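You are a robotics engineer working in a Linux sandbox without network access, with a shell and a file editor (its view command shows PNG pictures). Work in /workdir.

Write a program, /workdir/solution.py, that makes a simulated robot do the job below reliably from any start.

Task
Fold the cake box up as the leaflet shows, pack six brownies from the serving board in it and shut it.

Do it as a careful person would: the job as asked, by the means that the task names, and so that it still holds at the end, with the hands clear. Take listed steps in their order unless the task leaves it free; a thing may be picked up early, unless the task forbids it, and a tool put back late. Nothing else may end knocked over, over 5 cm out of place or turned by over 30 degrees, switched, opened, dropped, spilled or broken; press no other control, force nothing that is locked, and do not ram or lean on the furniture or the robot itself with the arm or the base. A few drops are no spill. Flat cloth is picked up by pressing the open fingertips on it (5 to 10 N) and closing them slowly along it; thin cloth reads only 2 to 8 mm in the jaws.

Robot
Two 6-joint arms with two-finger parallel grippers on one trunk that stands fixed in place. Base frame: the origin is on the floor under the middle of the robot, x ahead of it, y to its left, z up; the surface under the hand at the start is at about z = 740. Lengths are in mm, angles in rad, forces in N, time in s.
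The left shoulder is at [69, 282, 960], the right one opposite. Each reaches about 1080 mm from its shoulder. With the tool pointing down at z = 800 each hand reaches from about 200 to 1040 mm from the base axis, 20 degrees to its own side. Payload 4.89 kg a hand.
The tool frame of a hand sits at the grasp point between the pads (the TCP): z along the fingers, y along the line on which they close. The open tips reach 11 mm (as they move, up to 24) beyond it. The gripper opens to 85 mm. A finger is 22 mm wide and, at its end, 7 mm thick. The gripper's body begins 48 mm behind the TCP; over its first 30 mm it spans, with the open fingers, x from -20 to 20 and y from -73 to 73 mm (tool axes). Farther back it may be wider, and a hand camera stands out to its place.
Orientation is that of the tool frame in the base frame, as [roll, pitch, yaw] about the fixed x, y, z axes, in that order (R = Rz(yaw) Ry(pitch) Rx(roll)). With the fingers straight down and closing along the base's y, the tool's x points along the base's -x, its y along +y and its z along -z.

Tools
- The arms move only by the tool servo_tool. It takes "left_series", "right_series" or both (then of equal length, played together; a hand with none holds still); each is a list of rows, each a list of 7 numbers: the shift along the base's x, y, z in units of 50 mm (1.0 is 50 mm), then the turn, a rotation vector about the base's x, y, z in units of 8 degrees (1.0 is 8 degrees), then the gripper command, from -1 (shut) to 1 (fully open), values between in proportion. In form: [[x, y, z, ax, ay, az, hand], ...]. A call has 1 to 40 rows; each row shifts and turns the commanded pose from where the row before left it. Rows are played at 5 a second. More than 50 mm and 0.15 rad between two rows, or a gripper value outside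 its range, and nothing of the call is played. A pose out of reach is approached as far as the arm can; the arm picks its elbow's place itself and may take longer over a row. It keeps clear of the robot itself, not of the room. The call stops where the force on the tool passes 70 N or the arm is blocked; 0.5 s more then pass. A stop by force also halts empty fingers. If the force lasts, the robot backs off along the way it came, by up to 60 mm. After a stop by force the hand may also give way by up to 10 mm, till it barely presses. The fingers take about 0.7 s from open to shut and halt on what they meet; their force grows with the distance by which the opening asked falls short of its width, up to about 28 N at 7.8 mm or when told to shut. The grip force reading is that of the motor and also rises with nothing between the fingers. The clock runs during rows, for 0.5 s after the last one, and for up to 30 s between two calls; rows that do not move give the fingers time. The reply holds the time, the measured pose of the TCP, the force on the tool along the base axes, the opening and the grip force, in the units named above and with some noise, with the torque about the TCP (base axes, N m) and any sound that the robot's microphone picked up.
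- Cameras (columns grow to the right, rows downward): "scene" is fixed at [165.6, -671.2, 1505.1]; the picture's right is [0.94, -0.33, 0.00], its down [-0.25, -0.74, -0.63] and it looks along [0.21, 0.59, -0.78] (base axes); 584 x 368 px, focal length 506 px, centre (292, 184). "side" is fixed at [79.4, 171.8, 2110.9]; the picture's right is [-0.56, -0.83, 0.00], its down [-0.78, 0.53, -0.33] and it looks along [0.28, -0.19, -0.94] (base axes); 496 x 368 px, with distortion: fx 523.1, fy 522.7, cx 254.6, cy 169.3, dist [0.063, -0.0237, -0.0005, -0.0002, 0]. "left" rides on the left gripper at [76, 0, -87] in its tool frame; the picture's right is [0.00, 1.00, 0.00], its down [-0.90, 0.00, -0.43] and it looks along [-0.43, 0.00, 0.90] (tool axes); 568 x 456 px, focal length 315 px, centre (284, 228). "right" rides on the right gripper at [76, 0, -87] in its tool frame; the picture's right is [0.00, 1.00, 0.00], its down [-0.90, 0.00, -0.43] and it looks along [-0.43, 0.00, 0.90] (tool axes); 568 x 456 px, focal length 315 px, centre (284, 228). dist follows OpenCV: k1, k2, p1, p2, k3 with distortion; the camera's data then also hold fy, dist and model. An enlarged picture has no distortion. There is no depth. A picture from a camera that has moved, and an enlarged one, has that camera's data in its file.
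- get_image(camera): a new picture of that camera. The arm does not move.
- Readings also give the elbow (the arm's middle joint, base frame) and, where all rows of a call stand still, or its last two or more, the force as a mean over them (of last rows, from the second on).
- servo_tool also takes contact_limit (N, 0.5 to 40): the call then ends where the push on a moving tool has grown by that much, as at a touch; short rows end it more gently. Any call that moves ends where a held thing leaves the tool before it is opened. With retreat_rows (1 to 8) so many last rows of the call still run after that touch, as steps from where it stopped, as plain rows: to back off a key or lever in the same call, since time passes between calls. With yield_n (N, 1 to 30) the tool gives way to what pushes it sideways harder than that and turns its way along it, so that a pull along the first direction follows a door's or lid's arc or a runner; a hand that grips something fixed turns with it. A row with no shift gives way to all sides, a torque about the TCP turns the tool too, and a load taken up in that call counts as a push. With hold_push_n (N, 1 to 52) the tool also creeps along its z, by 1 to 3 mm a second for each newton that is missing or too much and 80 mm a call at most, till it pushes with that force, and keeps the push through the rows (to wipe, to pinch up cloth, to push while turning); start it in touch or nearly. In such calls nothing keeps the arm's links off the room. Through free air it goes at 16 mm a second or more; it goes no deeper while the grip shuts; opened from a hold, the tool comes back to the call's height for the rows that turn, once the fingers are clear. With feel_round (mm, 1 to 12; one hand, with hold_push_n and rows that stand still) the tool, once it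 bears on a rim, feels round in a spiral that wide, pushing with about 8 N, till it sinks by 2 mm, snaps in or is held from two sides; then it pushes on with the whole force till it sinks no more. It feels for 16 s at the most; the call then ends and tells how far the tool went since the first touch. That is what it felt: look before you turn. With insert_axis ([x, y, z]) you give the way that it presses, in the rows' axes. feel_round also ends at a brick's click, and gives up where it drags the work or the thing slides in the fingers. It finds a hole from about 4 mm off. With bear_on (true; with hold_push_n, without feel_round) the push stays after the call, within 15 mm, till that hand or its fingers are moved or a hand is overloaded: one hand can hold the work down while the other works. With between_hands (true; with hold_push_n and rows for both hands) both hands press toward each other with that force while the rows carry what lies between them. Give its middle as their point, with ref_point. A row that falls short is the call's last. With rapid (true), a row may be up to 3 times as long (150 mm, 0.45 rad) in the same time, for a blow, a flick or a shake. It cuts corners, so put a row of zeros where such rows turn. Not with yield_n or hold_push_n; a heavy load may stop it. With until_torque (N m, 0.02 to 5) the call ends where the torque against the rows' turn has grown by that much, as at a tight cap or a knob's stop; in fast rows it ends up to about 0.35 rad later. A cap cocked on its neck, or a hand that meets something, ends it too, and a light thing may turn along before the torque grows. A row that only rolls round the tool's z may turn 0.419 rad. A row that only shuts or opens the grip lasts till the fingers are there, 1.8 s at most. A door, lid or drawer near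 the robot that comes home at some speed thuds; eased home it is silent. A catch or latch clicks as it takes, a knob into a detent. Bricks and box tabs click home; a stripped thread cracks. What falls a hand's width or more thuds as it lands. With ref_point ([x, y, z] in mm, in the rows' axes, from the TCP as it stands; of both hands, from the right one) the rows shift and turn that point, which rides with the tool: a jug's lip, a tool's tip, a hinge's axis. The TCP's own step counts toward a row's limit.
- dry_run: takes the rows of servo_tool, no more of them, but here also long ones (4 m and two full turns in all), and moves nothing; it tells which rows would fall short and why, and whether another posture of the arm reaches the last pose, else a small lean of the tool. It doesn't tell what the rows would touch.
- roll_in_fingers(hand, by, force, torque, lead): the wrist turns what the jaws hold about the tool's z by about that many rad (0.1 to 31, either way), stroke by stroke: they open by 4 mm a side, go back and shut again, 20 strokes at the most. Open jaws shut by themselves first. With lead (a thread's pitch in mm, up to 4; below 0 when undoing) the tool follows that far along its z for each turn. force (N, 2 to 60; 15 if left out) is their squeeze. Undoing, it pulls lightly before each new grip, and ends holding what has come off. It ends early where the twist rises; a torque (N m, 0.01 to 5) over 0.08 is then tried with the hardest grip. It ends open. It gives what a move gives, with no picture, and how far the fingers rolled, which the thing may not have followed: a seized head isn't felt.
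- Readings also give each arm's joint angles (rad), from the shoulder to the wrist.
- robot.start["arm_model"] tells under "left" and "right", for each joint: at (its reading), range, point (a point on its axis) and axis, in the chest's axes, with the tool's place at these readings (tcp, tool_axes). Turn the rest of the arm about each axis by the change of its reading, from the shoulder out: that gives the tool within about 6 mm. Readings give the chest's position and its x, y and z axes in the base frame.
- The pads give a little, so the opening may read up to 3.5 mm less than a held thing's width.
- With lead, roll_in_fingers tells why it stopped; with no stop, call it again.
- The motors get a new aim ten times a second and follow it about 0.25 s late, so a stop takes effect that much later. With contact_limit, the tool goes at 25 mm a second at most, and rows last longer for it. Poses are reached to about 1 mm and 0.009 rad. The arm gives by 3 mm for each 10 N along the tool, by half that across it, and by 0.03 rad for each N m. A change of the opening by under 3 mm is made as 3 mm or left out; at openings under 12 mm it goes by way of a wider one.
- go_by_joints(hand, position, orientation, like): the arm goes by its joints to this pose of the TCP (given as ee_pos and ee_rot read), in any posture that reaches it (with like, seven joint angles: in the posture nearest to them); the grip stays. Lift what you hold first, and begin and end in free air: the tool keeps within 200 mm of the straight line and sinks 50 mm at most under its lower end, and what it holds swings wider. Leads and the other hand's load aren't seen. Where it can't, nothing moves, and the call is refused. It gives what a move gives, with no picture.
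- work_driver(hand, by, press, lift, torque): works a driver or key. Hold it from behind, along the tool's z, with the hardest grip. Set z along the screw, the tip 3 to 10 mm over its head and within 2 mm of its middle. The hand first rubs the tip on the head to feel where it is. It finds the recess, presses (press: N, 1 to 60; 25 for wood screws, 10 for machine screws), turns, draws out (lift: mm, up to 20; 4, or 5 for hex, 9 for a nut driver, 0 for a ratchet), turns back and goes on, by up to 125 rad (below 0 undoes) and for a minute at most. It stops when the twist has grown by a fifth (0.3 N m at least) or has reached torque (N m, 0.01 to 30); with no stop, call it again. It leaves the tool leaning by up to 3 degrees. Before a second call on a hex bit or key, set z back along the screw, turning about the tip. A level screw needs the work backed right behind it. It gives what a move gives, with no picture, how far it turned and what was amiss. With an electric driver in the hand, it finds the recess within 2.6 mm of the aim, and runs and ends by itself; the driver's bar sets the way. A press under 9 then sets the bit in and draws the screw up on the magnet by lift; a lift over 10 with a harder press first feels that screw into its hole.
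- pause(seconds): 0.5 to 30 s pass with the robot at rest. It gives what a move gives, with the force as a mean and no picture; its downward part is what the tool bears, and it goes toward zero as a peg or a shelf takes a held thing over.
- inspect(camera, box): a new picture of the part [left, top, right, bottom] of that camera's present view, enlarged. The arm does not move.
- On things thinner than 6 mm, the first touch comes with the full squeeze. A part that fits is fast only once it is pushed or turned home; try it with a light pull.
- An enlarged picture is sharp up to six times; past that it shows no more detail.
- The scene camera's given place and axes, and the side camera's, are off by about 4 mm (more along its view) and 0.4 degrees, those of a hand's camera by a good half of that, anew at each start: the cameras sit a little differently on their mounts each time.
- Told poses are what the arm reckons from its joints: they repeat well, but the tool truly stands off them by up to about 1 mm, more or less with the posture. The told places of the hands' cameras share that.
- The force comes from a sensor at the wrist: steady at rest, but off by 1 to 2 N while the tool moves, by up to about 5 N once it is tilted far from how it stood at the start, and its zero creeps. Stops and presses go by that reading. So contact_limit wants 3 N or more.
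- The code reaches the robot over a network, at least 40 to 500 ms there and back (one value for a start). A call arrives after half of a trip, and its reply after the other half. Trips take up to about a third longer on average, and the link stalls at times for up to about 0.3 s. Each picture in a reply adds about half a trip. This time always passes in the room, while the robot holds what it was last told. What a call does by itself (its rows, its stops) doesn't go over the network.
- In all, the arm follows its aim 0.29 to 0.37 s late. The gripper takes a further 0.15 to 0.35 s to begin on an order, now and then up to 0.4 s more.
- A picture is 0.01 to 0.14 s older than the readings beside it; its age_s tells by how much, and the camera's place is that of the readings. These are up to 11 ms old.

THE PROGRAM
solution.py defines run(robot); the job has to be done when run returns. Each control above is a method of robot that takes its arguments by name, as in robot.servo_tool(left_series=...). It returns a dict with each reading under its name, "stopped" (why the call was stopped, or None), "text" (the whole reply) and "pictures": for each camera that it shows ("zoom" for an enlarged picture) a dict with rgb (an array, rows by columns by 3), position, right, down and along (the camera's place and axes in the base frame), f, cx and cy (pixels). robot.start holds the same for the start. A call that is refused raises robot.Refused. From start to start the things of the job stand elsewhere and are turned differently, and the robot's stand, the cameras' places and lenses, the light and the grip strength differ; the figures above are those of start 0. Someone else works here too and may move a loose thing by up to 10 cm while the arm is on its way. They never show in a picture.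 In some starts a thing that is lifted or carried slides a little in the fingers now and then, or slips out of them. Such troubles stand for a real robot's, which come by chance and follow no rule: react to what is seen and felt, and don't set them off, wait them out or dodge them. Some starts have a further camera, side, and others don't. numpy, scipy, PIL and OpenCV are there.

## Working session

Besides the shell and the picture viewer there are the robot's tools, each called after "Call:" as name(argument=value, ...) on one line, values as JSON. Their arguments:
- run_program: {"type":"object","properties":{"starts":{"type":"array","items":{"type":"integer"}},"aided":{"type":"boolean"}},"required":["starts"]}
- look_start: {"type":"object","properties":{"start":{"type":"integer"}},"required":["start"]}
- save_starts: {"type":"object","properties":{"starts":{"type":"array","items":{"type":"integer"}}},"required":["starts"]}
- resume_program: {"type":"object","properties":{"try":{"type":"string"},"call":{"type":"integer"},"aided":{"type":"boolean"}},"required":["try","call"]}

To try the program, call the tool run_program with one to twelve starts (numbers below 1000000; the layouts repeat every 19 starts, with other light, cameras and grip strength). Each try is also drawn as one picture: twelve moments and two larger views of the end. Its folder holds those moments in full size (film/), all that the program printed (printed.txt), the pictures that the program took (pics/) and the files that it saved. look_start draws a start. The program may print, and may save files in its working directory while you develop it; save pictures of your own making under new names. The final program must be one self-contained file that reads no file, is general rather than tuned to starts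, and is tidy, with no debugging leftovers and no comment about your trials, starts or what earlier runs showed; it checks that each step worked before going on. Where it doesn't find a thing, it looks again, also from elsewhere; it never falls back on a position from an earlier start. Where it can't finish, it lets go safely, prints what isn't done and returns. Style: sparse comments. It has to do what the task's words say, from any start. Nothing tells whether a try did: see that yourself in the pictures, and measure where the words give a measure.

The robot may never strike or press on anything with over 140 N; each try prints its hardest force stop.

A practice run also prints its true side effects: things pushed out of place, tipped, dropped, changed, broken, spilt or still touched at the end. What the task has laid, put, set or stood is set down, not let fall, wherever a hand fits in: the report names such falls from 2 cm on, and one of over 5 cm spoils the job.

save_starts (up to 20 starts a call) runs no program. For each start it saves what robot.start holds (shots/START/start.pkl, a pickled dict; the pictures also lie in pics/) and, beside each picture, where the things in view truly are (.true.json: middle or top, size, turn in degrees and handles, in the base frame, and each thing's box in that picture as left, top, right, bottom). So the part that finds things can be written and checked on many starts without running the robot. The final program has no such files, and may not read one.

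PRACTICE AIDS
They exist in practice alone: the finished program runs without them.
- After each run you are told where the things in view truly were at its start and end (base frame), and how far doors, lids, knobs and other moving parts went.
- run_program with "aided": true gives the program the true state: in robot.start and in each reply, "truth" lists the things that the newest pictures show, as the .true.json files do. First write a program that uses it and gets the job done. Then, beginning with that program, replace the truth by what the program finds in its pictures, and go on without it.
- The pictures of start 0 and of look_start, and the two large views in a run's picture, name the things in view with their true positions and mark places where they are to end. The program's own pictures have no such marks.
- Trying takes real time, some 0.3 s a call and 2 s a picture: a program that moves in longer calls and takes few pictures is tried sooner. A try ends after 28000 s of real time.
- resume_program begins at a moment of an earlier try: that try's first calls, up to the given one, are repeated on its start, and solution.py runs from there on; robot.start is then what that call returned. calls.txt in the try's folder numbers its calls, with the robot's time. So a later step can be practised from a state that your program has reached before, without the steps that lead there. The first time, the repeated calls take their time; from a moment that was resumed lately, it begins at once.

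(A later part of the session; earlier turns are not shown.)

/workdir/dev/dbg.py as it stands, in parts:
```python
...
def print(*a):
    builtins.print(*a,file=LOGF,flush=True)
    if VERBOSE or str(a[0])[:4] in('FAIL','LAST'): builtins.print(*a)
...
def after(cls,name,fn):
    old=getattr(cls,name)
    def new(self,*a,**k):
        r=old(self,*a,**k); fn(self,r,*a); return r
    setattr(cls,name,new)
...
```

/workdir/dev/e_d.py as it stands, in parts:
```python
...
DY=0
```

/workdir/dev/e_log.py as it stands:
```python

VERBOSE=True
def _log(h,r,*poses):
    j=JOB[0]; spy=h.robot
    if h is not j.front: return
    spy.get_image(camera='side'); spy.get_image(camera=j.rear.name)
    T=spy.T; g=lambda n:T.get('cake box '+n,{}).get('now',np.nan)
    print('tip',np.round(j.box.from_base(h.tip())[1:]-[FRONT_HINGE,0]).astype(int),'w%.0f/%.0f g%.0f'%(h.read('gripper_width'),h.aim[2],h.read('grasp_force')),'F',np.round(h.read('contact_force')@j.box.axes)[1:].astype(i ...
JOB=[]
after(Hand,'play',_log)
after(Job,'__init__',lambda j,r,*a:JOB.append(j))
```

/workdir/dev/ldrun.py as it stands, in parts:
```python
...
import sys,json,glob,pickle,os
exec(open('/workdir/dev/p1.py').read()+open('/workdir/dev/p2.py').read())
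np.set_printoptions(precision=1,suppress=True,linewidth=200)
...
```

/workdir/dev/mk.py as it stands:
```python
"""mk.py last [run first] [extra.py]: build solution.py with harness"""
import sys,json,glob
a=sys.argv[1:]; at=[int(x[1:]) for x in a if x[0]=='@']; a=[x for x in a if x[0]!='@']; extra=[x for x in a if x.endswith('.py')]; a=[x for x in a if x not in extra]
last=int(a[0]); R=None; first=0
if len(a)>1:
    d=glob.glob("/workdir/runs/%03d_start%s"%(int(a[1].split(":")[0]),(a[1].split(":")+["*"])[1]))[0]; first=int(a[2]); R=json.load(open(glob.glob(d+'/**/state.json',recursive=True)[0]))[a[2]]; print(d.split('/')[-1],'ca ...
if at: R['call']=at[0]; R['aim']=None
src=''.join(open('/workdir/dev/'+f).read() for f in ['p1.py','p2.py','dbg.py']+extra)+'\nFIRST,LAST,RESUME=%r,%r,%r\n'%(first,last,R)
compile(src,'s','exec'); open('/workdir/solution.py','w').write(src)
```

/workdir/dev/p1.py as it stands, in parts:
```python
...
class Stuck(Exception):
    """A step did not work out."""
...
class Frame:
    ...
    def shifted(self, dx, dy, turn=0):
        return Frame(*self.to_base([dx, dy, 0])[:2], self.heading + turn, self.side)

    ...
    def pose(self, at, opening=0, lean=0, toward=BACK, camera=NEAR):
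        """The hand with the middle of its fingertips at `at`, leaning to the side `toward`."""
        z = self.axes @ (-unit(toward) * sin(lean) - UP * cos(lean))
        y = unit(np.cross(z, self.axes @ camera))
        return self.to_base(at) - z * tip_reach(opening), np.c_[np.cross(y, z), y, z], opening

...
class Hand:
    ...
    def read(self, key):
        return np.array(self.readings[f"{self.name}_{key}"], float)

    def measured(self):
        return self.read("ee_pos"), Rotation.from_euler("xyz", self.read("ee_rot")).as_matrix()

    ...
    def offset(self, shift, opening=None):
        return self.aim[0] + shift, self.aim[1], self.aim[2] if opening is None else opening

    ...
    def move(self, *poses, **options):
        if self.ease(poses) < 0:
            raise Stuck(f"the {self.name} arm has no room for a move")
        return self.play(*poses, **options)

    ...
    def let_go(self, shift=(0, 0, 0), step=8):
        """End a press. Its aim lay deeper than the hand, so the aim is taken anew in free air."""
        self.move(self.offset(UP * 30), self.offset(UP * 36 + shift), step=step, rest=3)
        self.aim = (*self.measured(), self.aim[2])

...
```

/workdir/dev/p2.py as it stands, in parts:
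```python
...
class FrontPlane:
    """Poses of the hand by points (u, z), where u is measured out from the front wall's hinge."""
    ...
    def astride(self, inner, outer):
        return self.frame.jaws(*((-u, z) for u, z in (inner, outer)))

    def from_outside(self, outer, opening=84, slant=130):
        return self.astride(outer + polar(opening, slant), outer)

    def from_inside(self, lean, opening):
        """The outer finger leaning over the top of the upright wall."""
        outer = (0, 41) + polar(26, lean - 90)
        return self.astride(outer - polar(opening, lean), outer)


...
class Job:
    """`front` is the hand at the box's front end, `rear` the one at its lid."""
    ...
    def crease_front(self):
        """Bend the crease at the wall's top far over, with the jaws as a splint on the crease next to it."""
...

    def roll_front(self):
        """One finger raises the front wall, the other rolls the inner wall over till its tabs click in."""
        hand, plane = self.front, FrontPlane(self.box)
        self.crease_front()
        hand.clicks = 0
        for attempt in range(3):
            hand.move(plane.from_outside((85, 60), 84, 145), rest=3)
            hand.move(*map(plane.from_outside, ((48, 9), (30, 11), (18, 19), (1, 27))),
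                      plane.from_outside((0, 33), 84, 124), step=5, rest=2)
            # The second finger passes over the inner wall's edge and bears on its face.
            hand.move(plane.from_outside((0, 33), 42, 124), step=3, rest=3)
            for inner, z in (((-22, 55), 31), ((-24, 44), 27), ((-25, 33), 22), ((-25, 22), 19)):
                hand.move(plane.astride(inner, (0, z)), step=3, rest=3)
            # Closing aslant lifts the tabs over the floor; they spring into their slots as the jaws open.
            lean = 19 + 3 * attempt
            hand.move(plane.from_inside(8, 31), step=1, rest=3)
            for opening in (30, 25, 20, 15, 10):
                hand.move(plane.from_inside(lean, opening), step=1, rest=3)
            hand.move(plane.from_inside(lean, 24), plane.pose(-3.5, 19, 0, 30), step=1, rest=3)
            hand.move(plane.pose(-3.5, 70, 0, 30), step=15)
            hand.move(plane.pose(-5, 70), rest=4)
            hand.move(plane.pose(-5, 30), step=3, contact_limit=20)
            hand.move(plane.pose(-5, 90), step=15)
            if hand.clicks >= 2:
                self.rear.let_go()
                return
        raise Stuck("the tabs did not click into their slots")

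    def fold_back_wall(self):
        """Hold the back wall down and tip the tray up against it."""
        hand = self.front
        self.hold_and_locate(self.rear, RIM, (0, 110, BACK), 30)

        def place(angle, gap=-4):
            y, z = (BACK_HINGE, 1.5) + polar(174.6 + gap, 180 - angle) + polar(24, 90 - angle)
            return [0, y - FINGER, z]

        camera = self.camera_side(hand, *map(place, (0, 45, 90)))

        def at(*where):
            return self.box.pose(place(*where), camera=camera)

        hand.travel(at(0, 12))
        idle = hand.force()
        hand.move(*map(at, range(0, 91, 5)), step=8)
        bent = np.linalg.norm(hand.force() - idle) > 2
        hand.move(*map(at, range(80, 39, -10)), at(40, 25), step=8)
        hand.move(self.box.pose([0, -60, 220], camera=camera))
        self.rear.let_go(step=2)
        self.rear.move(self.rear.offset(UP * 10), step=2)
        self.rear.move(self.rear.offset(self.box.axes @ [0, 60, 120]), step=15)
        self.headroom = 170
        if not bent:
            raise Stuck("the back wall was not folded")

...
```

```bash
cd /workdir && cp dev/p2.py dev/p2_149.py && cp dev/p1.py dev/p1_149.py && python - <<'EOF'
p='dev/p2.py'; s=open(p).read()
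a=s.index('    def roll_front(self):'); b=s.index('    def fold_back_wall(self):')
new='''    def seat_tabs(self, plane):
        """Closing aslant lifts the tabs over the floor, and they spring into their slots as the jaws open.

        If they pass over them, the jaws close again, come upright and draw them down.
        """
        hand = self.front
        spring = [plane.from_inside(19, 24), plane.pose(-3.5, 19, 0, 30)]
        draw = [plane.pose(-3.5, z, 0, opening) for z, opening in ((22, 10), *[(13, 10)] * 4, (13, 30))]
        for ending in (spring, draw):
            for opening in (25, 20, 15, 10):
                hand.move(plane.from_inside(19, opening), step=1, rest=3)
                if hand.read("gripper_width") > 33:
                    # The inner wall is wedged edgewise between the fingers.
                    hand.move(hand.offset(0, 60), rest=3)
                    return
            hand.move(*ending, step=1, rest=3)
            if hand.clicks >= 2:
                return

    def roll_front(self):
        """One finger raises the front wall, the other rolls the inner wall over till its tabs click in."""
        hand, plane = self.front, FrontPlane(self.box)
        self.crease_front()
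        hand.clicks = 0
        for _ in range(3):
            hand.move(plane.from_outside((85, 60), 84, 145), rest=3)
            hand.move(*map(plane.from_outside, ((48, 9), (30, 11), (18, 19), (1, 27))),
                      plane.from_outside((0, 33), 84, 124), step=5, rest=2)
            # The second finger passes over the inner wall's edge and bears on its face.
            hand.move(plane.from_outside((0, 33), 42, 124), step=3, rest=3)
            for *inner, z in ((-22, 55, 31), (-24, 44, 27), (-25, 33, 22), (-25, 22, 19), (-19, 19, 19)):
                hand.move(plane.astride(inner, (0, z)), step=3, rest=3)
            self.seat_tabs(plane)
            hand.move(plane.pose(-3.5, 70, 0, hand.aim[2]), step=15)
            hand.move(plane.pose(-5, 70), rest=4)
            hand.move(plane.pose(-5, 30), step=3, contact_limit=20)
            hand.move(plane.pose(-5, 90), step=15)
            if hand.clicks >= 2:
                self.rear.let_go()
                return
        raise Stuck("the tabs did not click into their slots")

'''
open(p,'w').write(s[:a]+new+s[b:])
EOF
cat > dev/e_dy.py <<'EOF'

VERBOSE=True
OUT=[]
def _log(h,r,*poses):
    if h is JOB[0].front: OUT.append('%.0f/%.0fg%.0f%s'%(h.read('gripper_width'),h.aim[2],h.read('grasp_force'),'c'*h.clicks))
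JOB=[]
after(Hand,'play',_log)
def _init(j,r,*a):
    JOB.append(j)
after(Job,'__init__',_init)
_rf=Job.roll_front
def _roll(j):
    j.box=j.box.shifted(0,DY); j.box.origin[2]+=DZ
    j.crease_front=lambda:None
    j.front.aim=(*j.front.measured(),j.front.aim[2])
    try: _rf(j)
    finally: print(' '.join(OUT))
Job.roll_front=_roll
EOF
echo "DY,DZ=2.5,0" > dev/e_p.py; python dev/mk.py 3 150:308 3 e_dy.py e_p.py @149
```

```text
150_start308 call 133
```

Call:
resume_program(try="150_start308", call=149)

```text
start 308: the program ran to its end; ended at 437 s after 19 calls; force stops 0; side effects: none; picture: runs/165_start308/film.png
truly, at the start (base frame, mm): cake box middle [506.0, -78.0, 741.0], turned 174.0 degrees; brownie middle [724.0, 91.0, 759.0], turned -87.0 degrees; cake box inside top [506.0, -79.0, 743.0], turned 174.0 degrees; brownie middle [760.0, -195.0, 759.0], turned -81.0 degrees; brownie middle [735.0, 20.0, 759.0], turned -82.0 degrees; brownie middle [713.0, 162.0, 759.0], turned -80.0 degrees; brownie middle [738.0, -52.0, 759.0], turned -78.0 degrees; brownie middle [749.0, -124.0, 759.0], turned -85.0 degrees; snowman head middle [753.0, 413.0, 767.0], turned -90.0 degrees; cake box left back ear middle [596.0, -192.0, 741.0], turned to 0.0 degrees (shut 90.0, open 0.0); cake box left lid wing middle [577.0, -295.0, 741.0], turned to 0.0 degrees (shut 90.0, open 0.0); snowman body middle [753.0, 463.0, 766.0], turned -90.0 degrees; wafer roll middle [695.0, 485.0, 762.0], turned 0.0 degrees; cake box back wall middle [496.0, -183.0, 741.0], turned to -0.0 degrees (shut 90.0, open 0.0); cake box left side middle [607.0, -87.0, 741.0], turned to 0.0 degrees (shut 90.0, open 0.0); cake box lid middle [486.0, -284.0,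 741.0], turned to 0.0 degrees (shut 90.0, open 0.0)
truly, at the end (base frame, mm): cake box middle [541.0, -31.0, 741.0], turned -171.0 degrees; brownie middle [724.0, 91.0, 759.0], turned -87.0 degrees; cake box inside top [541.0, -33.0, 743.0], turned -171.0 degrees; brownie middle [760.0, -195.0, 759.0], turned -81.0 degrees; brownie middle [735.0, 20.0, 759.0], turned -82.0 degrees; brownie middle [713.0, 162.0, 759.0], turned -80.0 degrees; brownie middle [738.0, -52.0, 759.0], turned -78.0 degrees; brownie middle [749.0, -124.0, 759.0], turned -85.0 degrees; cake box back wall middle [558.0, -136.0, 742.0], turned to 0.0 degrees (shut 90.0, open 0.0); cake box right back ear middle [496.0, -126.0, 761.0], turned to 80.2 degrees (shut 90.0, open 0.0); cake box left back ear middle [614.0, -108.0, 761.0], turned to 79.1 degrees (shut 90.0, open 0.0); cake box wall top middle [528.0, 52.0, 781.0], turned to 88.8 degrees (shut 90.0, open 0.0); cake box inner wall middle [528.0, 48.0, 761.0], turned to 90.2 degrees (shut 90.0, open 0.0); cake box front wall middle [527.0, 55.0, 761.0], turned to 89.2 degrees (shut 90.0, open 0.0); cake box right side middle [460.0, -44.0, 761.0], turned to 88.9 degrees (shut 90.0, open 0.0); cake box left side middle [622.0, -18.0, 761.0], turned to 88.9 degrees (shut 90.0, open 0.0)
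truly, parts that move: cake box left back ear turns from 90 (shut) to 0 (open) degrees: 0 at the start, 0 to 79.2 on the way, 79.1 at the end; cake box left lid wing turns from 90 (shut) to 0 (open) degrees: 0 at the start, 0 to 0 on the way, 0 at the end; cake box back wall turns from 90 (shut) to 0 (open) degrees: -0 at the start, -0 to 0.6 on the way, 0 at the end; cake box left side turns from 90 (shut) to 0 (open) degrees: 0 at the start, 0 to 88.9 on the way, 88.9 at the end; cake box lid turns from 90 (shut) to 0 (open) degrees: 0 at the start, 0 to 0 on the way, 0 at the end; cake box right back ear turns from 90 (shut) to 0 (open) degrees: 80.3 at the start, 80.2 to 80.3 on the way, 80.2 at the end; cake box inner wall turns from 90 (shut) to 0 (open) degrees: 4.4 at the start, 4.4 to 110.2 on the way, 90.2 at the end; cake box wall top turns from 90 (shut) to 0 (open) degrees: 53.8 at the start, 53.1 to 90.4 on the way, 88.8 at the end
  STOP 158 stopped in row 4 (left hand): the held thing left the tool; the commanded pose is now the measured one
   163 heard: click, click
85/84g0 85/84g2 43/42g3 34/33g2 30/29g3 30/27g6 26/25g7 21/19g6 28/25g8 24/20g15 18/15g9 16/10g19 29/30g0cc 29/30g0cc 0/0g27cc 0/0g27cc 0/0g26cc
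LAST 3 rolling the front wall call 168 t437
```

```bash
cd /workdir && echo "DY,DZ=-2.5,0" > dev/e_p.py; python dev/mk.py 3 150:308 3 e_dy.py e_p.py @149
```

```text
150_start308 call 133
```

Call:
resume_program(try="150_start308", call=149)

```text
start 308: the program ran to its end; ended at 437 s after 19 calls; force stops 0; side effects: none; picture: runs/166_start308/film.png
truly, at the start (base frame, mm): cake box middle [506.0, -78.0, 741.0], turned 174.0 degrees; brownie middle [724.0, 91.0, 759.0], turned -87.0 degrees; cake box inside top [506.0, -79.0, 743.0], turned 174.0 degrees; brownie middle [760.0, -195.0, 759.0], turned -81.0 degrees; brownie middle [735.0, 20.0, 759.0], turned -82.0 degrees; brownie middle [713.0, 162.0, 759.0], turned -80.0 degrees; brownie middle [738.0, -52.0, 759.0], turned -78.0 degrees; brownie middle [749.0, -124.0, 759.0], turned -85.0 degrees; snowman head middle [753.0, 413.0, 767.0], turned -90.0 degrees; cake box left back ear middle [596.0, -192.0, 741.0], turned to 0.0 degrees (shut 90.0, open 0.0); cake box left lid wing middle [577.0, -295.0, 741.0], turned to 0.0 degrees (shut 90.0, open 0.0); snowman body middle [753.0, 463.0, 766.0], turned -90.0 degrees; wafer roll middle [695.0, 485.0, 762.0], turned 0.0 degrees; cake box back wall middle [496.0, -183.0, 741.0], turned to -0.0 degrees (shut 90.0, open 0.0); cake box left side middle [607.0, -87.0, 741.0], turned to 0.0 degrees (shut 90.0, open 0.0); cake box lid middle [486.0, -284.0, 741.0], turned to 0.0 degrees (shut 90.0, open 0.0)
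truly, at the end (base frame, mm): cake box middle [541.0, -31.0, 741.0], turned -171.0 degrees; brownie middle [724.0, 91.0, 759.0], turned -87.0 degrees; cake box inside top [541.0, -32.0, 743.0], turned -171.0 degrees; brownie middle [760.0, -195.0, 759.0], turned -81.0 degrees; brownie middle [735.0, 20.0, 759.0], turned -82.0 degrees; brownie middle [713.0, 162.0, 759.0], turned -80.0 degrees; brownie middle [738.0, -52.0, 759.0], turned -78.0 degrees; brownie middle [749.0, -124.0, 759.0], turned -85.0 degrees; cake box back wall middle [558.0, -135.0, 742.0], turned to 0.1 degrees (shut 90.0, open 0.0); cake box right back ear middle [496.0, -126.0, 761.0], turned to 80.2 degrees (shut 90.0, open 0.0); cake box left back ear middle [614.0, -107.0, 761.0], turned to 79.1 degrees (shut 90.0, open 0.0); cake box wall top middle [528.0, 52.0, 781.0], turned to 88.1 degrees (shut 90.0, open 0.0); cake box inner wall middle [529.0, 48.0, 762.0], turned to 90.9 degrees (shut 90.0, open 0.0); cake box front wall middle [527.0, 55.0, 761.0], turned to 89.2 degrees (shut 90.0, open 0.0); cake box right side middle [460.0, -44.0, 761.0], turned to 88.8 degrees (shut 90.0, open 0.0); cake box left front ear middle [585.0, 61.0, 761.0], turned to 89.5 degrees (shut 90.0, open 0.0)
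truly, parts that move: cake box left back ear turns from 90 (shut) to 0 (open) degrees: 0 at the start, 0 to 79.2 on the way, 79.1 at the end; cake box left lid wing turns from 90 (shut) to 0 (open) degrees: 0 at the start, 0 to 0 on the way, 0 at the end; cake box back wall turns from 90 (shut) to 0 (open) degrees: -0 at the start, -0 to 0.6 on the way, 0.1 at the end; cake box left side turns from 90 (shut) to 0 (open) degrees: 0 at the start, 0 to 89.1 on the way, 89.1 at the end; cake box lid turns from 90 (shut) to 0 (open) degrees: 0 at the start, 0 to 0 on the way, 0 at the end; cake box right back ear turns from 90 (shut) to 0 (open) degrees: 80.3 at the start, 80.2 to 80.3 on the way, 80.2 at the end; cake box inner wall turns from 90 (shut) to 0 (open) degrees: 4.4 at the start, 4.4 to 106.1 on the way, 90.9 at the end; cake box wall top turns from 90 (shut) to 0 (open) degrees: 53.8 at the start, 53.2 to 98.3 on the way, 88.1 at the end
   163 heard: click, click
84/84g0 84/84g2 42/42g1 33/33g0 29/29g1 27/27g2 27/25g2 21/19g5 26/25g8 26/20g19 20/15g18 15/10g16 28/30g0cc 28/30g0cc 0/0g25cc 0/0g24cc 0/0g24cc
LAST 3 rolling the front wall call 168 t437
```

```bash
cd /workdir && cat > dev/e_p.py <<'EOF'
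DY,DZ=0,0
_r2=Job.roll_front
def _roll2(j):
    hand,plane=j.front,FrontPlane(j.box)
    hand.aim=plane.from_inside(19,30)
    j.seat_tabs(plane)
    hand.move(plane.pose(-3.5, 70, 0, hand.aim[2]), step=15)
    hand.move(plane.pose(-5, 70), rest=4)
    hand.move(plane.pose(-5, 30), step=3, contact_limit=20)
    hand.move(plane.pose(-5, 90), step=15)
    OUT.append('|')
    if hand.clicks<2: _r2(j)
    else: print(' '.join(OUT))
Job.roll_front=_roll2
EOF
python dev/mk.py 3 150:308 3 e_dy.py e_p.py @158
```

```text
150_start308 call 133
```

Call:
resume_program(try="150_start308", call=158)

```text
start 308: the program ran to its end; ended at 454 s after 16 calls; force stops 0; side effects: brownie box is still touched; picture: runs/167_start308/film.png
truly, at the start (base frame, mm): cake box middle [506.0, -78.0, 741.0], turned 174.0 degrees; brownie middle [724.0, 91.0, 759.0], turned -87.0 degrees; cake box inside top [506.0, -79.0, 743.0], turned 174.0 degrees; brownie middle [760.0, -195.0, 759.0], turned -81.0 degrees; brownie middle [735.0, 20.0, 759.0], turned -82.0 degrees; brownie middle [713.0, 162.0, 759.0], turned -80.0 degrees; brownie middle [738.0, -52.0, 759.0], turned -78.0 degrees; brownie middle [749.0, -124.0, 759.0], turned -85.0 degrees; snowman head middle [753.0, 413.0, 767.0], turned -90.0 degrees; cake box left back ear middle [596.0, -192.0, 741.0], turned to 0.0 degrees (shut 90.0, open 0.0); cake box left lid wing middle [577.0, -295.0, 741.0], turned to 0.0 degrees (shut 90.0, open 0.0); snowman body middle [753.0, 463.0, 766.0], turned -90.0 degrees; wafer roll middle [695.0, 485.0, 762.0], turned 0.0 degrees; cake box back wall middle [496.0, -183.0, 741.0], turned to -0.0 degrees (shut 90.0, open 0.0); cake box left side middle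 [607.0, -87.0, 741.0], turned to 0.0 degrees (shut 90.0, open 0.0); cake box lid middle [486.0, -284.0, 741.0], turned to 0.0 degrees (shut 90.0, open 0.0)
truly, at the end (base frame, mm): cake box middle [543.0, -31.0, 741.0], turned -171.0 degrees; brownie middle [724.0, 91.0, 759.0], turned -87.0 degrees; cake box inside top [543.0, -33.0, 743.0], turned -171.0 degrees; brownie middle [760.0, -195.0, 759.0], turned -81.0 degrees; brownie middle [735.0, 20.0, 759.0], turned -82.0 degrees; brownie middle [713.0, 162.0, 759.0], turned -80.0 degrees; brownie middle [738.0, -52.0, 759.0], turned -78.0 degrees; brownie middle [749.0, -124.0, 759.0], turned -85.0 degrees; cake box back wall middle [560.0, -136.0, 742.0], turned to 0.6 degrees (shut 90.0, open 0.0); cake box right back ear middle [497.0, -127.0, 761.0], turned to 80.2 degrees (shut 90.0, open 0.0); cake box left back ear middle [616.0, -108.0, 761.0], turned to 79.1 degrees (shut 90.0, open 0.0); cake box wall top middle [530.0, 51.0, 781.0], turned to 82.0 degrees (shut 90.0, open 0.0); cake box inner wall middle [531.0, 48.0, 762.0], turned to 96.8 degrees (shut 90.0, open 0.0); cake box front wall middle [529.0, 55.0, 761.0], turned to 89.3 degrees (shut 90.0, open 0.0); cake box right side middle [462.0, -44.0, 761.0], turned to 88.4 degrees (shut 90.0, open 0.0); cake box left side middle [624.0, -18.0, 761.0], turned to 88.4 degrees (shut 90.0, open 0.0)
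truly, parts that move: cake box left back ear turns from 90 (shut) to 0 (open) degrees: 0 at the start, 0 to 79.2 on the way, 79.1 at the end; cake box left lid wing turns from 90 (shut) to 0 (open) degrees: 0 at the start, 0 to 0 on the way, 0 at the end; cake box back wall turns from 90 (shut) to 0 (open) degrees: -0 at the start, -0 to 0.6 on the way, 0.6 at the end; cake box left side turns from 90 (shut) to 0 (open) degrees: 0 at the start, 0 to 88.4 on the way, 88.4 at the end; cake box lid turns from 90 (shut) to 0 (open) degrees: 0 at the start, 0 to 0 on the way, 0 at the end; cake box wall top turns from 90 (shut) to 0 (open) degrees: 63.6 at the start, 29.3 to 89.7 on the way, 82 at the end; cake box inner wall turns from 90 (shut) to 0 (open) degrees: 14 at the start, 14 to 120.1 on the way, 96.8 at the end; cake box front wall turns from 90 (shut) to 0 (open) degrees: 91.9 at the start, 87.5 to 91.9 on the way, 89.3 at the end
  STOP 169 stopped in row 11 (left hand): the held thing left the tool; the commanded pose is now the measured one
   173 heard: click, click
32/25g23 21/20g5 18/15g10 16/10g19 30/30g0 26/25g4 21/20g4 17/15g8 16/10g20 30/30g0 30/30g0 0/0g25 0/0g25cc 0/0g25cc |
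LAST 3 rolling the front wall call 174 t454
```

```bash
cd /workdir && cat > dev/e_p.py <<'EOF'
DY,DZ=0,0
_st=Job.seat_tabs; _ast=FrontPlane.astride; FIRSTPASS=[1]
def _astride(s,inner,outer):
    if FIRSTPASS and tuple(inner)==(-19,19): return s.from_inside(8,31)
    return _ast(s,inner,outer)
FrontPlane.astride=_astride
def _seat(j,plane):
    if FIRSTPASS: j.front.move(plane.from_inside(19,30),step=1,rest=3)
    FIRSTPASS.clear(); _st(j,plane); OUT.append('|')
Job.seat_tabs=_seat
EOF
python dev/mk.py 3 150:308 3 e_dy.py e_p.py @167
```

```text
150_start308 call 133
```

Call:
resume_program(try="150_start308", call=167)

```text
start 308: the program ran to its end; ended at 502 s after 26 calls; force stops 0; side effects: none; picture: runs/168_start308/film.png
truly, at the start (base frame, mm): cake box middle [506.0, -78.0, 741.0], turned 174.0 degrees; brownie middle [724.0, 91.0, 759.0], turned -87.0 degrees; cake box inside top [506.0, -79.0, 743.0], turned 174.0 degrees; brownie middle [760.0, -195.0, 759.0], turned -81.0 degrees; brownie middle [735.0, 20.0, 759.0], turned -82.0 degrees; brownie middle [713.0, 162.0, 759.0], turned -80.0 degrees; brownie middle [738.0, -52.0, 759.0], turned -78.0 degrees; brownie middle [749.0, -124.0, 759.0], turned -85.0 degrees; snowman head middle [753.0, 413.0, 767.0], turned -90.0 degrees; cake box left back ear middle [596.0, -192.0, 741.0], turned to 0.0 degrees (shut 90.0, open 0.0); cake box left lid wing middle [577.0, -295.0, 741.0], turned to 0.0 degrees (shut 90.0, open 0.0); snowman body middle [753.0, 463.0, 766.0], turned -90.0 degrees; wafer roll middle [695.0, 485.0, 762.0], turned 0.0 degrees; cake box back wall middle [496.0, -183.0, 741.0], turned to -0.0 degrees (shut 90.0, open 0.0); cake box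 left side middle [607.0, -87.0, 741.0], turned to 0.0 degrees (shut 90.0, open 0.0); cake box lid middle [486.0, -284.0, 741.0], turned to 0.0 degrees (shut 90.0, open 0.0)
truly, at the end (base frame, mm): cake box middle [541.0, -30.0, 741.0], turned -171.0 degrees; brownie middle [724.0, 91.0, 759.0], turned -87.0 degrees; cake box inside top [541.0, -32.0, 743.0], turned -171.0 degrees; brownie middle [760.0, -195.0, 759.0], turned -81.0 degrees; brownie middle [735.0, 20.0, 759.0], turned -82.0 degrees; brownie middle [713.0, 162.0, 759.0], turned -80.0 degrees; brownie middle [738.0, -52.0, 759.0], turned -78.0 degrees; brownie middle [749.0, -124.0, 759.0], turned -85.0 degrees; cake box back wall middle [558.0, -135.0, 742.0], turned to 0.2 degrees (shut 90.0, open 0.0); cake box right back ear middle [495.0, -126.0, 761.0], turned to 80.2 degrees (shut 90.0, open 0.0); cake box left back ear middle [614.0, -107.0, 761.0], turned to 79.1 degrees (shut 90.0, open 0.0); cake box wall top middle [528.0, 52.0, 781.0], turned to 82.5 degrees (shut 90.0, open 0.0); cake box inner wall middle [529.0, 48.0, 762.0], turned to 96.4 degrees (shut 90.0, open 0.0); cake box front wall middle [528.0, 55.0, 761.0], turned to 89.3 degrees (shut 90.0, open 0.0); cake box right side middle [460.0, -43.0, 761.0], turned to 88.5 degrees (shut 90.0, open 0.0); cake box right front ear middle [471.0, 43.0, 762.0], turned to 89.5 degrees (shut 90.0, open 0.0)
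truly, parts that move: cake box left back ear turns from 90 (shut) to 0 (open) degrees: 0 at the start, 0 to 79.1 on the way, 79.1 at the end; cake box left lid wing turns from 90 (shut) to 0 (open) degrees: 0 at the start, 0 to 0 on the way, 0 at the end; cake box back wall turns from 90 (shut) to 0 (open) degrees: -0 at the start, -0 to 0.8 on the way, 0.2 at the end; cake box left side turns from 90 (shut) to 0 (open) degrees: 0 at the start, 0 to 88.5 on the way, 88.5 at the end; cake box lid turns from 90 (shut) to 0 (open) degrees: 0 at the start, 0 to 0 on the way, 0 at the end; cake box wall top turns from 90 (shut) to 0 (open) degrees: 67.2 at the start, 51.9 to 82.5 on the way, 82.5 at the end; cake box inner wall turns from 90 (shut) to 0 (open) degrees: 80.3 at the start, 64.5 to 109.7 on the way, 96.4 at the end; cake box front wall turns from 90 (shut) to 0 (open) degrees: 86.2 at the start, 52.2 to 90.7 on the way, 89.3 at the end
  STOP 187 stopped in row 11 (left hand): the held thing left the tool; the commanded pose is now the measured one
   191 heard: click, click
84/84g0 84/84g2 42/42g1 33/33g1 30/29g1 28/27g2 26/25g2 31/31g1 30/30g2 25/25g2 21/20g3 17/15g8 16/10g21 30/30g0 25/25g2 21/20g3 17/15g6 16/10g20 30/30g0 | 30/30g0 0/0g25 0/0g24cc 0/0g25cc
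LAST 3 rolling the front wall call 193 t502
```

```bash
cd /workdir && head -3 runs/162_start308/calls.txt; tail -22 runs/162_start308/calls.txt | head -6; cat > dev/e_p.py <<'EOF'
DY,DZ=0,0
_r2=Job.roll_front
def _roll2(j):
    hand,plane=j.front,FrontPlane(j.box)
    print(hand.read('gripper_width'))
    hand.aim=plane.from_inside(19,30)
    j.seat_tabs(plane)
    hand.move(plane.pose(-3.5, 70, 0, hand.aim[2]), step=15)
    hand.move(plane.pose(-5, 70), rest=4)
    hand.move(plane.pose(-5, 30), step=3, contact_limit=20)
    hand.move(plane.pose(-5, 90), step=15)
    OUT.append('|')
    if hand.clicks<2: _r2(j)
    else: print(' '.join(OUT))
Job.roll_front=_roll2
EOF
python dev/mk.py 3 150:308 3 e_dy.py e_p.py @207
```

```text
1 2.9 s servo_tool
2 5.3 s servo_tool
3 5.4 s get_image
204 463.1 s get_image
205 465.1 s servo_tool
206 465.2 s get_image
207 465.3 s get_image
208 467.4 s servo_tool
209 467.4 s get_image
150_start308 call 133
```

Call:
resume_program(try="162_start308", call=207)

```text
start 308: the program ran to its end; ended at 666 s after 77 calls; force stops 0; side effects: none; picture: runs/169_start308/film.png
truly, at the start (base frame, mm): cake box middle [506.0, -78.0, 741.0], turned 174.0 degrees; brownie middle [724.0, 91.0, 759.0], turned -87.0 degrees; cake box inside top [506.0, -79.0, 743.0], turned 174.0 degrees; brownie middle [760.0, -195.0, 759.0], turned -81.0 degrees; brownie middle [735.0, 20.0, 759.0], turned -82.0 degrees; brownie middle [713.0, 162.0, 759.0], turned -80.0 degrees; brownie middle [738.0, -52.0, 759.0], turned -78.0 degrees; brownie middle [749.0, -124.0, 759.0], turned -85.0 degrees; snowman head middle [753.0, 413.0, 767.0], turned -90.0 degrees; cake box left back ear middle [596.0, -192.0, 741.0],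 turned to 0.0 degrees (shut 90.0, open 0.0); cake box left lid wing middle [577.0, -295.0, 741.0], turned to 0.0 degrees (shut 90.0, open 0.0); snowman body middle [753.0, 463.0, 766.0], turned -90.0 degrees; wafer roll middle [695.0, 485.0, 762.0], turned 0.0 degrees; cake box back wall middle [496.0, -183.0, 741.0], turned to -0.0 degrees (shut 90.0, open 0.0); cake box left side middle [607.0, -87.0, 741.0], turned to 0.0 degrees (shut 90.0, open 0.0); cake box lid middle [486.0, -284.0, 741.0], turned to 0.0 degrees (shut 90.0, open 0.0)
truly, at the end (base frame, mm): cake box middle [541.0, -31.0, 741.0], turned -171.0 degrees; brownie middle [724.0, 91.0, 759.0], turned -87.0 degrees; cake box inside top [541.0, -32.0, 743.0], turned -171.0 degrees; brownie middle [760.0, -195.0, 759.0], turned -81.0 degrees; brownie middle [735.0, 20.0, 759.0], turned -82.0 degrees; brownie middle [713.0, 162.0, 759.0], turned -80.0 degrees; brownie middle [738.0, -52.0, 759.0], turned -78.0 degrees; brownie middle [749.0, -124.0, 759.0], turned -85.0 degrees; cake box back wall middle [557.0, -136.0, 742.0], turned to 0.0 degrees (shut 90.0, open 0.0); cake box right back ear middle [495.0, -126.0, 761.0], turned to 80.0 degrees (shut 90.0, open 0.0); cake box left back ear middle [614.0, -108.0, 761.0], turned to 78.9 degrees (shut 90.0, open 0.0); cake box wall top middle [528.0, 52.0, 781.0], turned to 82.0 degrees (shut 90.0, open 0.0); cake box inner wall middle [529.0, 48.0, 762.0], turned to 96.9 degrees (shut 90.0, open 0.0); cake box front wall middle [528.0, 55.0, 761.0], turned to 89.3 degrees (shut 90.0, open 0.0); cake box right side middle [460.0, -43.0, 761.0], turned to 88.4 degrees (shut 90.0, open 0.0); cake box left side middle [622.0, -18.0, 761.0], turned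 to 88.4 degrees (shut 90.0, open 0.0)
truly, parts that move: cake box left back ear turns from 90 (shut) to 0 (open) degrees: 0 at the start, 0 to 79.1 on the way, 78.9 at the end; cake box left lid wing turns from 90 (shut) to 0 (open) degrees: 0 at the start, 0 to 0 on the way, 0 at the end; cake box back wall turns from 90 (shut) to 0 (open) degrees: -0 at the start, -0 to 0.8 on the way, 0 at the end; cake box left side turns from 90 (shut) to 0 (open) degrees: 0 at the start, 0 to 88.4 on the way, 88.4 at the end; cake box lid turns from 90 (shut) to 0 (open) degrees: 0 at the start, 0 to 0 on the way, 0 at the end; cake box wall top turns from 90 (shut) to 0 (open) degrees: 67.2 at the start, 25 to 82 on the way, 82 at the end; cake box inner wall turns from 90 (shut) to 0 (open) degrees: 80.3 at the start, 64.5 to 113 on the way, 96.9 at the end; cake box front wall turns from 90 (shut) to 0 (open) degrees: 86.2 at the start, 52.1 to 90.7 on the way, 89.3 at the end
36.3
  STOP 232 stopped in row 10 (left hand): the held thing left the tool; the commanded pose is now the measured one
  STOP 255 stopped in row 12 (left hand): the held thing left the tool; the commanded pose is now the measured one
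  STOP 278 stopped in row 10 (left hand): the held thing left the tool; the commanded pose is now the measured one
   282 heard: click, click
36/25g32 60/60g0 60/60g0 0/0g27 0/0g27 0/0g27 | 84/84g0 84/84g2 42/42g1 32/33g0 30/29g1 28/27g2 26/25g2 18/19g5 25/25g3 22/20g6 17/15g7 16/10g20 30/30g0 25/25g4 21/20g5 17/15g6 16/10g21 30/30g1 30/30g0 0/0g26 0/0g24 0/0g26 84/84g0 85/84g2 42/42g1 33/33g1 30/29g1 28/27g2 26/25g2 18/19g3 26/25g2 21/20g4 18/15g7 17/10g20 31/30g1 26/25g3 20/20g2 17/15g8 16/10g20 30/30g1 30/30g0 0/0g28 0/0g24 0/0g28 84/84g0 85/84g1 42/42g1 33/33g1 30/29g1 28/27g1 24/25g3 19/19g3 25/25g4 21/20g4 18/15g8 17/10g20 28/30g0 26/25g2 20/20g1 18/15g7 17/10g21 30/30g0 30/30g0 0/0g25 0/0g26cc 0/0g25cc
LAST 3 rolling the front wall call 284 t666
```

```bash
cd /workdir && sed -n 207,226p runs/169_start308/calls.txt | tr '\n' ';'; cat > dev/e_d.py <<'EOF'
def _roll(self):
    hand, plane = self.front, FrontPlane(self.box.shifted(0,DY))
    hand.aim=plane.astride((-19,19),(0,19))
    for opening in (25, 20, 15):
        hand.move(plane.from_inside(19, opening), step=1, rest=3)
    for k in range(3):
        hand.move(hand.offset(hand.aim[1][:,2]*2.5), step=1, rest=3)
    hand.move(plane.pose(-3.5, 19, 0, 30), step=1, rest=3)
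    hand.move(plane.pose(-3.5, 70, 0, 30), step=15)
    hand.move(plane.pose(-5, 70), rest=4)
    hand.move(plane.pose(-5, 30), step=3, contact_limit=20)
    hand.move(plane.pose(-5, 90), step=15)
Job.roll_front=_roll
DY=0
EOF
python dev/mk.py 3 150:308 3 e_log.py e_d.py @222
```

```text
207 465.3 s get_image;208 466.4 s pause;209 468.2 s servo_tool;210 471.3 s servo_tool;211 472.8 s servo_tool;212 474.4 s servo_tool;213 477.6 s servo_tool;214 479.0 s servo_tool;215 481.3 s servo_tool;216 487.1 s servo_tool;217 489.9 s servo_tool;218 491.6 s servo_tool;219 493.4 s servo_tool;220 495.3 s servo_tool;221 497.1 s servo_tool;222 498.6 s servo_tool;223 501.6 s servo_tool;224 504.1 s servo_tool;225 506.5 s servo_tool;226 509.1 s servo_tool;150_start308 call 133
```

Call:
resume_program(try="169_start308", call=222, aided=true)

```text
start 308: the program ran to its end; ended at 526 s after 34 calls; force stops 0; side effects: brownie box is still touched; picture: runs/170_start308/film.png
truly, at the start (base frame, mm): cake box middle [506.0, -78.0, 741.0], turned 174.0 degrees; brownie middle [724.0, 91.0, 759.0], turned -87.0 degrees; cake box inside top [506.0, -79.0, 743.0], turned 174.0 degrees; brownie middle [760.0, -195.0, 759.0], turned -81.0 degrees; brownie middle [735.0, 20.0, 759.0], turned -82.0 degrees; brownie middle [713.0, 162.0, 759.0], turned -80.0 degrees; brownie middle [738.0, -52.0, 759.0], turned -78.0 degrees; brownie middle [749.0, -124.0, 759.0], turned -85.0 degrees; snowman head middle [753.0, 413.0, 767.0], turned -90.0 degrees; cake box left back ear middle [596.0, -192.0, 741.0], turned to 0.0 degrees (shut 90.0, open 0.0); cake box left lid wing middle [577.0, -295.0, 741.0], turned to 0.0 degrees (shut 90.0, open 0.0); snowman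 body middle [753.0, 463.0, 766.0], turned -90.0 degrees; wafer roll middle [695.0, 485.0, 762.0], turned 0.0 degrees; cake box back wall middle [496.0, -183.0, 741.0], turned to -0.0 degrees (shut 90.0, open 0.0); cake box left side middle [607.0, -87.0, 741.0], turned to 0.0 degrees (shut 90.0, open 0.0); cake box lid middle [486.0, -284.0, 741.0], turned to 0.0 degrees (shut 90.0, open 0.0)
truly, at the end (base frame, mm): cake box middle [543.0, -31.0, 741.0], turned -171.0 degrees; cake box inside top [544.0, -32.0, 743.0], turned -171.0 degrees; brownie middle [760.0, -195.0, 759.0], turned -81.0 degrees; brownie middle [735.0, 20.0, 759.0], turned -82.0 degrees; brownie middle [713.0, 162.0, 759.0], turned -80.0 degrees; brownie middle [738.0, -52.0, 759.0], turned -78.0 degrees; brownie middle [749.0, -124.0, 759.0], turned -85.0 degrees; cake box back wall middle [560.0, -136.0, 742.0], turned to 0.7 degrees (shut 90.0, open 0.0); cake box right back ear middle [498.0, -126.0, 761.0], turned to 80.2 degrees (shut 90.0, open 0.0); cake box left back ear middle [616.0, -108.0, 761.0], turned to 79.1 degrees (shut 90.0, open 0.0); cake box wall top middle [530.0, 52.0, 781.0], turned to 83.1 degrees (shut 90.0, open 0.0); cake box inner wall middle [531.0, 48.0, 762.0], turned to 95.8 degrees (shut 90.0, open 0.0); cake box front wall middle [530.0, 55.0, 761.0], turned to 89.3 degrees (shut 90.0, open 0.0); cake box right side middle [462.0, -43.0, 761.0], turned to 88.5 degrees (shut 90.0, open 0.0); cake box left side middle [624.0, -18.0, 761.0], turned to 88.5 degrees (shut 90.0, open 0.0); cake box right front ear middle [473.0, 43.0, 762.0], turned to 89.5 degrees (shut 90.0, open 0.0)
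truly, parts that move: cake box left back ear turns from 90 (shut) to 0 (open) degrees: 0 at the start, 0 to 79.1 on the way, 79.1 at the end; cake box left lid wing turns from 90 (shut) to 0 (open) degrees: 0 at the start, 0 to 0 on the way, 0 at the end; cake box back wall turns from 90 (shut) to 0 (open) degrees: -0 at the start, -0 to 0.8 on the way, 0.7 at the end; cake box left side turns from 90 (shut) to 0 (open) degrees: 0 at the start, 0 to 88.5 on the way, 88.5 at the end; cake box lid turns from 90 (shut) to 0 (open) degrees: 0 at the start, 0 to 0 on the way, 0 at the end; cake box inner wall turns from 90 (shut) to 0 (open) degrees: 107.9 at the start, 65.2 to 111.2 on the way, 95.8 at the end; cake box front wall turns from 90 (shut) to 0 (open) degrees: 86.1 at the start, 52.1 to 90.7 on the way, 89.3 at the end; cake box wall top turns from 90 (shut) to 0 (open) degrees: 27.8 at the start, 25.7 to 83.1 on the way, 83.1 at the end
tip [ 4 15] w25/25 g3 F [-4  5] 91 73 92 y 1
tip [ 3 15] w21/20 g4 F [-4  5] 91 70 102 y 1
tip [ 0 15] w17/15 g6 F [-1  3] 91 69 111 y 1
tip [ 0 15] w17/15 g6 F [1 8] 91 71 109 y 1
tip [ 0 14] w17/15 g8 F [ 1 11] 91 74 107 y 1
tip [-1 12] w18/15 g8 F [ 3 13] 91 75 106 y 1
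tip [ 5 20] w29/30 g0 F [-1  0] 90 76 103 y 1
tip [ 4 71] w29/30 g0 F [-1  0] 90 76 103 y 1
tip [ 6 71] w0/0 g27 F [-1  0] 90 76 103 y 1
   251 heard: click, click
tip [ 7 43] w0/0 g27 F [-1  2] 89 83 96 y 1
tip [ 4 89] w0/0 g27 F [0 0] 89 83 96 y 1
LAST 3 rolling the front wall call 256 t526 bw=1 fw=89 inw=96 Lbe=79 Ls=88 Rbe=80 Rs=88 wtop=83
```

```bash
cd /workdir && python - <<'EOF'
p='dev/p2.py'; s=open(p).read()
a=s.index('    def seat_tabs(self, plane):'); b=s.index('    def roll_front(self):')
new='''    def seat_tabs(self, plane):
        """Closing aslant lifts the tabs over the floor; a light grip then draws them into their slots."""
        hand = self.front
        for opening in (25, 20, 15, 10, 15):
            hand.move(plane.from_inside(19, opening), step=1, rest=3)
            if hand.read("gripper_width") > 33:
                # The inner wall is wedged edgewise between the fingers.
                hand.move(hand.offset(0, 60), rest=3)
                return
        hand.move(hand.offset(hand.aim[1][:, 2] * 7), step=1, rest=3)
        hand.move(plane.pose(-3.5, 19, 0, 30), step=1, rest=3)

'''
open(p,'w').write(s[:a]+new+s[b:])
EOF
echo "DY,DZ=2.5,0" > dev/e_p.py; python dev/mk.py 3 150:308 3 e_dy.py e_p.py @213
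```

```text
150_start308 call 133
```

Call:
resume_program(try="169_start308", call=214)

```text
start 308: the program ran to its end; ended at 530 s after 21 calls; force stops 0; side effects: none; picture: runs/171_start308/film.png
truly, at the start (base frame, mm): cake box middle [506.0, -78.0, 741.0], turned 174.0 degrees; brownie middle [724.0, 91.0, 759.0], turned -87.0 degrees; cake box inside top [506.0, -79.0, 743.0], turned 174.0 degrees; brownie middle [760.0, -195.0, 759.0], turned -81.0 degrees; brownie middle [735.0, 20.0, 759.0], turned -82.0 degrees; brownie middle [713.0, 162.0, 759.0], turned -80.0 degrees; brownie middle [738.0, -52.0, 759.0], turned -78.0 degrees; brownie middle [749.0, -124.0, 759.0], turned -85.0 degrees; snowman head middle [753.0, 413.0, 767.0], turned -90.0 degrees; cake box left back ear middle [596.0, -192.0, 741.0], turned to 0.0 degrees (shut 90.0, open 0.0); cake box left lid wing middle [577.0, -295.0, 741.0], turned to 0.0 degrees (shut 90.0, open 0.0); snowman body middle [753.0, 463.0, 766.0], turned -90.0 degrees; wafer roll middle [695.0, 485.0, 762.0], turned 0.0 degrees; cake box back wall middle [496.0, -183.0, 741.0], turned to -0.0 degrees (shut 90.0, open 0.0); cake box left side middle [607.0, -87.0, 741.0], turned to 0.0 degrees (shut 90.0, open 0.0); cake box lid middle [486.0, -284.0, 741.0], turned to 0.0 degrees (shut 90.0, open 0.0)
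truly, at the end (base frame, mm): cake box middle [541.0, -31.0, 741.0], turned -171.0 degrees; brownie middle [724.0, 91.0, 759.0], turned -87.0 degrees; cake box inside top [542.0, -33.0, 743.0], turned -171.0 degrees; brownie middle [760.0, -195.0, 759.0], turned -81.0 degrees; brownie middle [735.0, 20.0, 759.0], turned -82.0 degrees; brownie middle [713.0, 162.0, 759.0], turned -80.0 degrees; brownie middle [738.0, -52.0, 759.0], turned -78.0 degrees; brownie middle [749.0, -124.0, 759.0], turned -85.0 degrees; cake box back wall middle [558.0, -136.0, 742.0], turned to 0.0 degrees (shut 90.0, open 0.0); cake box right back ear middle [496.0, -126.0, 761.0], turned to 80.2 degrees (shut 90.0, open 0.0); cake box left back ear middle [614.0, -108.0, 761.0], turned to 79.1 degrees (shut 90.0, open 0.0); cake box wall top middle [528.0, 52.0, 781.0], turned to 82.9 degrees (shut 90.0, open 0.0); cake box inner wall middle [529.0, 48.0, 762.0], turned to 96.0 degrees (shut 90.0, open 0.0); cake box front wall middle [528.0, 55.0, 761.0], turned to 89.3 degrees (shut 90.0, open 0.0); cake box right side middle [460.0, -44.0, 761.0], turned to 88.5 degrees (shut 90.0, open 0.0); cake box right front ear middle [471.0, 42.0, 762.0], turned to 89.5 degrees (shut 90.0, open 0.0)
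truly, parts that move: cake box left back ear turns from 90 (shut) to 0 (open) degrees: 0 at the start, 0 to 79.1 on the way, 79.1 at the end; cake box left lid wing turns from 90 (shut) to 0 (open) degrees: 0 at the start, 0 to 0 on the way, 0 at the end; cake box back wall turns from 90 (shut) to 0 (open) degrees: -0 at the start, -0 to 0.8 on the way, 0 at the end; cake box left side turns from 90 (shut) to 0 (open) degrees: 0 at the start, 0 to 88.5 on the way, 88.5 at the end; cake box lid turns from 90 (shut) to 0 (open) degrees: 0 at the start, 0 to 0 on the way, 0 at the end; cake box inner wall turns from 90 (shut) to 0 (open) degrees: 107.9 at the start, 64.8 to 111.4 on the way, 96 at the end; cake box front wall turns from 90 (shut) to 0 (open) degrees: 86.1 at the start, 52.1 to 91 on the way, 89.3 at the end; cake box wall top turns from 90 (shut) to 0 (open) degrees: 27.8 at the start, 25.7 to 82.9 on the way, 82.9 at the end
  STOP 221 stopped in row 6 (left hand): the held thing left the tool; the commanded pose is now the measured one
   232 heard: click, click
84/84g0 85/84g4 43/42g3 33/33g2 31/29g3 29/27g3 25/25g2 21/19g6 26/25g6 22/20g7 17/15g7 16/10g19 16/15g6 17/15g8 30/30g0 30/30g0 0/0g28 0/0g27cc 0/0g28cc
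LAST 3 rolling the front wall call 234 t530
```

```bash
cd /workdir && echo "DY,DZ=-2.5,0" > dev/e_p.py; python dev/mk.py 3 150:308 3 e_dy.py e_p.py @213
```

```text
150_start308 call 133
```

Call:
resume_program(try="169_start308", call=214)

```text
start 308: the program ran to its end; ended at 528 s after 22 calls; force stops 0; side effects: none; picture: runs/172_start308/film.png
truly, at the start (base frame, mm): cake box middle [506.0, -78.0, 741.0], turned 174.0 degrees; brownie middle [724.0, 91.0, 759.0], turned -87.0 degrees; cake box inside top [506.0, -79.0, 743.0], turned 174.0 degrees; brownie middle [760.0, -195.0, 759.0], turned -81.0 degrees; brownie middle [735.0, 20.0, 759.0], turned -82.0 degrees; brownie middle [713.0, 162.0, 759.0], turned -80.0 degrees; brownie middle [738.0, -52.0, 759.0], turned -78.0 degrees; brownie middle [749.0, -124.0, 759.0], turned -85.0 degrees; snowman head middle [753.0, 413.0, 767.0], turned -90.0 degrees; cake box left back ear middle [596.0, -192.0, 741.0], turned to 0.0 degrees (shut 90.0, open 0.0); cake box left lid wing middle [577.0, -295.0, 741.0], turned to 0.0 degrees (shut 90.0, open 0.0); snowman body middle [753.0, 463.0, 766.0], turned -90.0 degrees; wafer roll middle [695.0, 485.0, 762.0], turned 0.0 degrees; cake box back wall middle [496.0, -183.0, 741.0], turned to -0.0 degrees (shut 90.0, open 0.0); cake box left side middle [607.0, -87.0, 741.0], turned to 0.0 degrees (shut 90.0, open 0.0); cake box lid middle [486.0, -284.0, 741.0], turned to 0.0 degrees (shut 90.0, open 0.0)
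truly, at the end (base frame, mm): cake box middle [541.0, -30.0, 741.0], turned -171.0 degrees; brownie middle [724.0, 91.0, 759.0], turned -87.0 degrees; cake box inside top [541.0, -32.0, 743.0], turned -171.0 degrees; brownie middle [760.0, -195.0, 759.0], turned -81.0 degrees; brownie middle [735.0, 20.0, 759.0], turned -82.0 degrees; brownie middle [713.0, 162.0, 759.0], turned -80.0 degrees; brownie middle [738.0, -52.0, 759.0], turned -78.0 degrees; brownie middle [749.0, -124.0, 759.0], turned -85.0 degrees; cake box back wall middle [557.0, -135.0, 742.0], turned to 0.1 degrees (shut 90.0, open 0.0); cake box right back ear middle [495.0, -126.0, 761.0], turned to 80.2 degrees (shut 90.0, open 0.0); cake box left back ear middle [614.0, -107.0, 761.0], turned to 79.1 degrees (shut 90.0, open 0.0); cake box wall top middle [527.0, 52.0, 781.0], turned to 81.5 degrees (shut 90.0, open 0.0); cake box inner wall middle [528.0, 48.0, 762.0], turned to 97.4 degrees (shut 90.0, open 0.0); cake box front wall middle [527.0, 55.0, 761.0], turned to 89.3 degrees (shut 90.0, open 0.0); cake box right side middle [460.0, -43.0, 761.0], turned to 88.4 degrees (shut 90.0, open 0.0); cake box right front ear middle [470.0, 43.0, 762.0], turned to 89.5 degrees (shut 90.0, open 0.0)
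truly, parts that move: cake box left back ear turns from 90 (shut) to 0 (open) degrees: 0 at the start, 0 to 79.1 on the way, 79.1 at the end; cake box left lid wing turns from 90 (shut) to 0 (open) degrees: 0 at the start, 0 to 0 on the way, 0 at the end; cake box back wall turns from 90 (shut) to 0 (open) degrees: -0 at the start, -0 to 1.3 on the way, 0.1 at the end; cake box left side turns from 90 (shut) to 0 (open) degrees: 0 at the start, 0 to 88.4 on the way, 88.4 at the end; cake box lid turns from 90 (shut) to 0 (open) degrees: 0 at the start, 0 to 0 on the way, 0 at the end; cake box right back ear turns from 90 (shut) to 0 (open) degrees: 80.2 at the start, 80.2 to 80.2 on the way, 80.2 at the end; cake box inner wall turns from 90 (shut) to 0 (open) degrees: 66.8 at the start, 65.2 to 114.3 on the way, 97.4 at the end; cake box wall top turns from 90 (shut) to 0 (open) degrees: 53.9 at the start, 53.5 to 81.5 on the way, 81.5 at the end
  STOP 222 stopped in row 3 (left hand): the held thing left the tool; the commanded pose is now the measured one
   233 heard: click, click
84/84g0 84/84g2 42/42g0 33/33g1 30/29g1 28/27g1 24/25g3 19/19g2 25/25g1 21/20g2 18/15g8 16/10g21 17/15g8 17/15g8 28/30g0 28/30g0 0/0g24 0/0g25cc 0/0g25cc
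LAST 3 rolling the front wall call 235 t528
```

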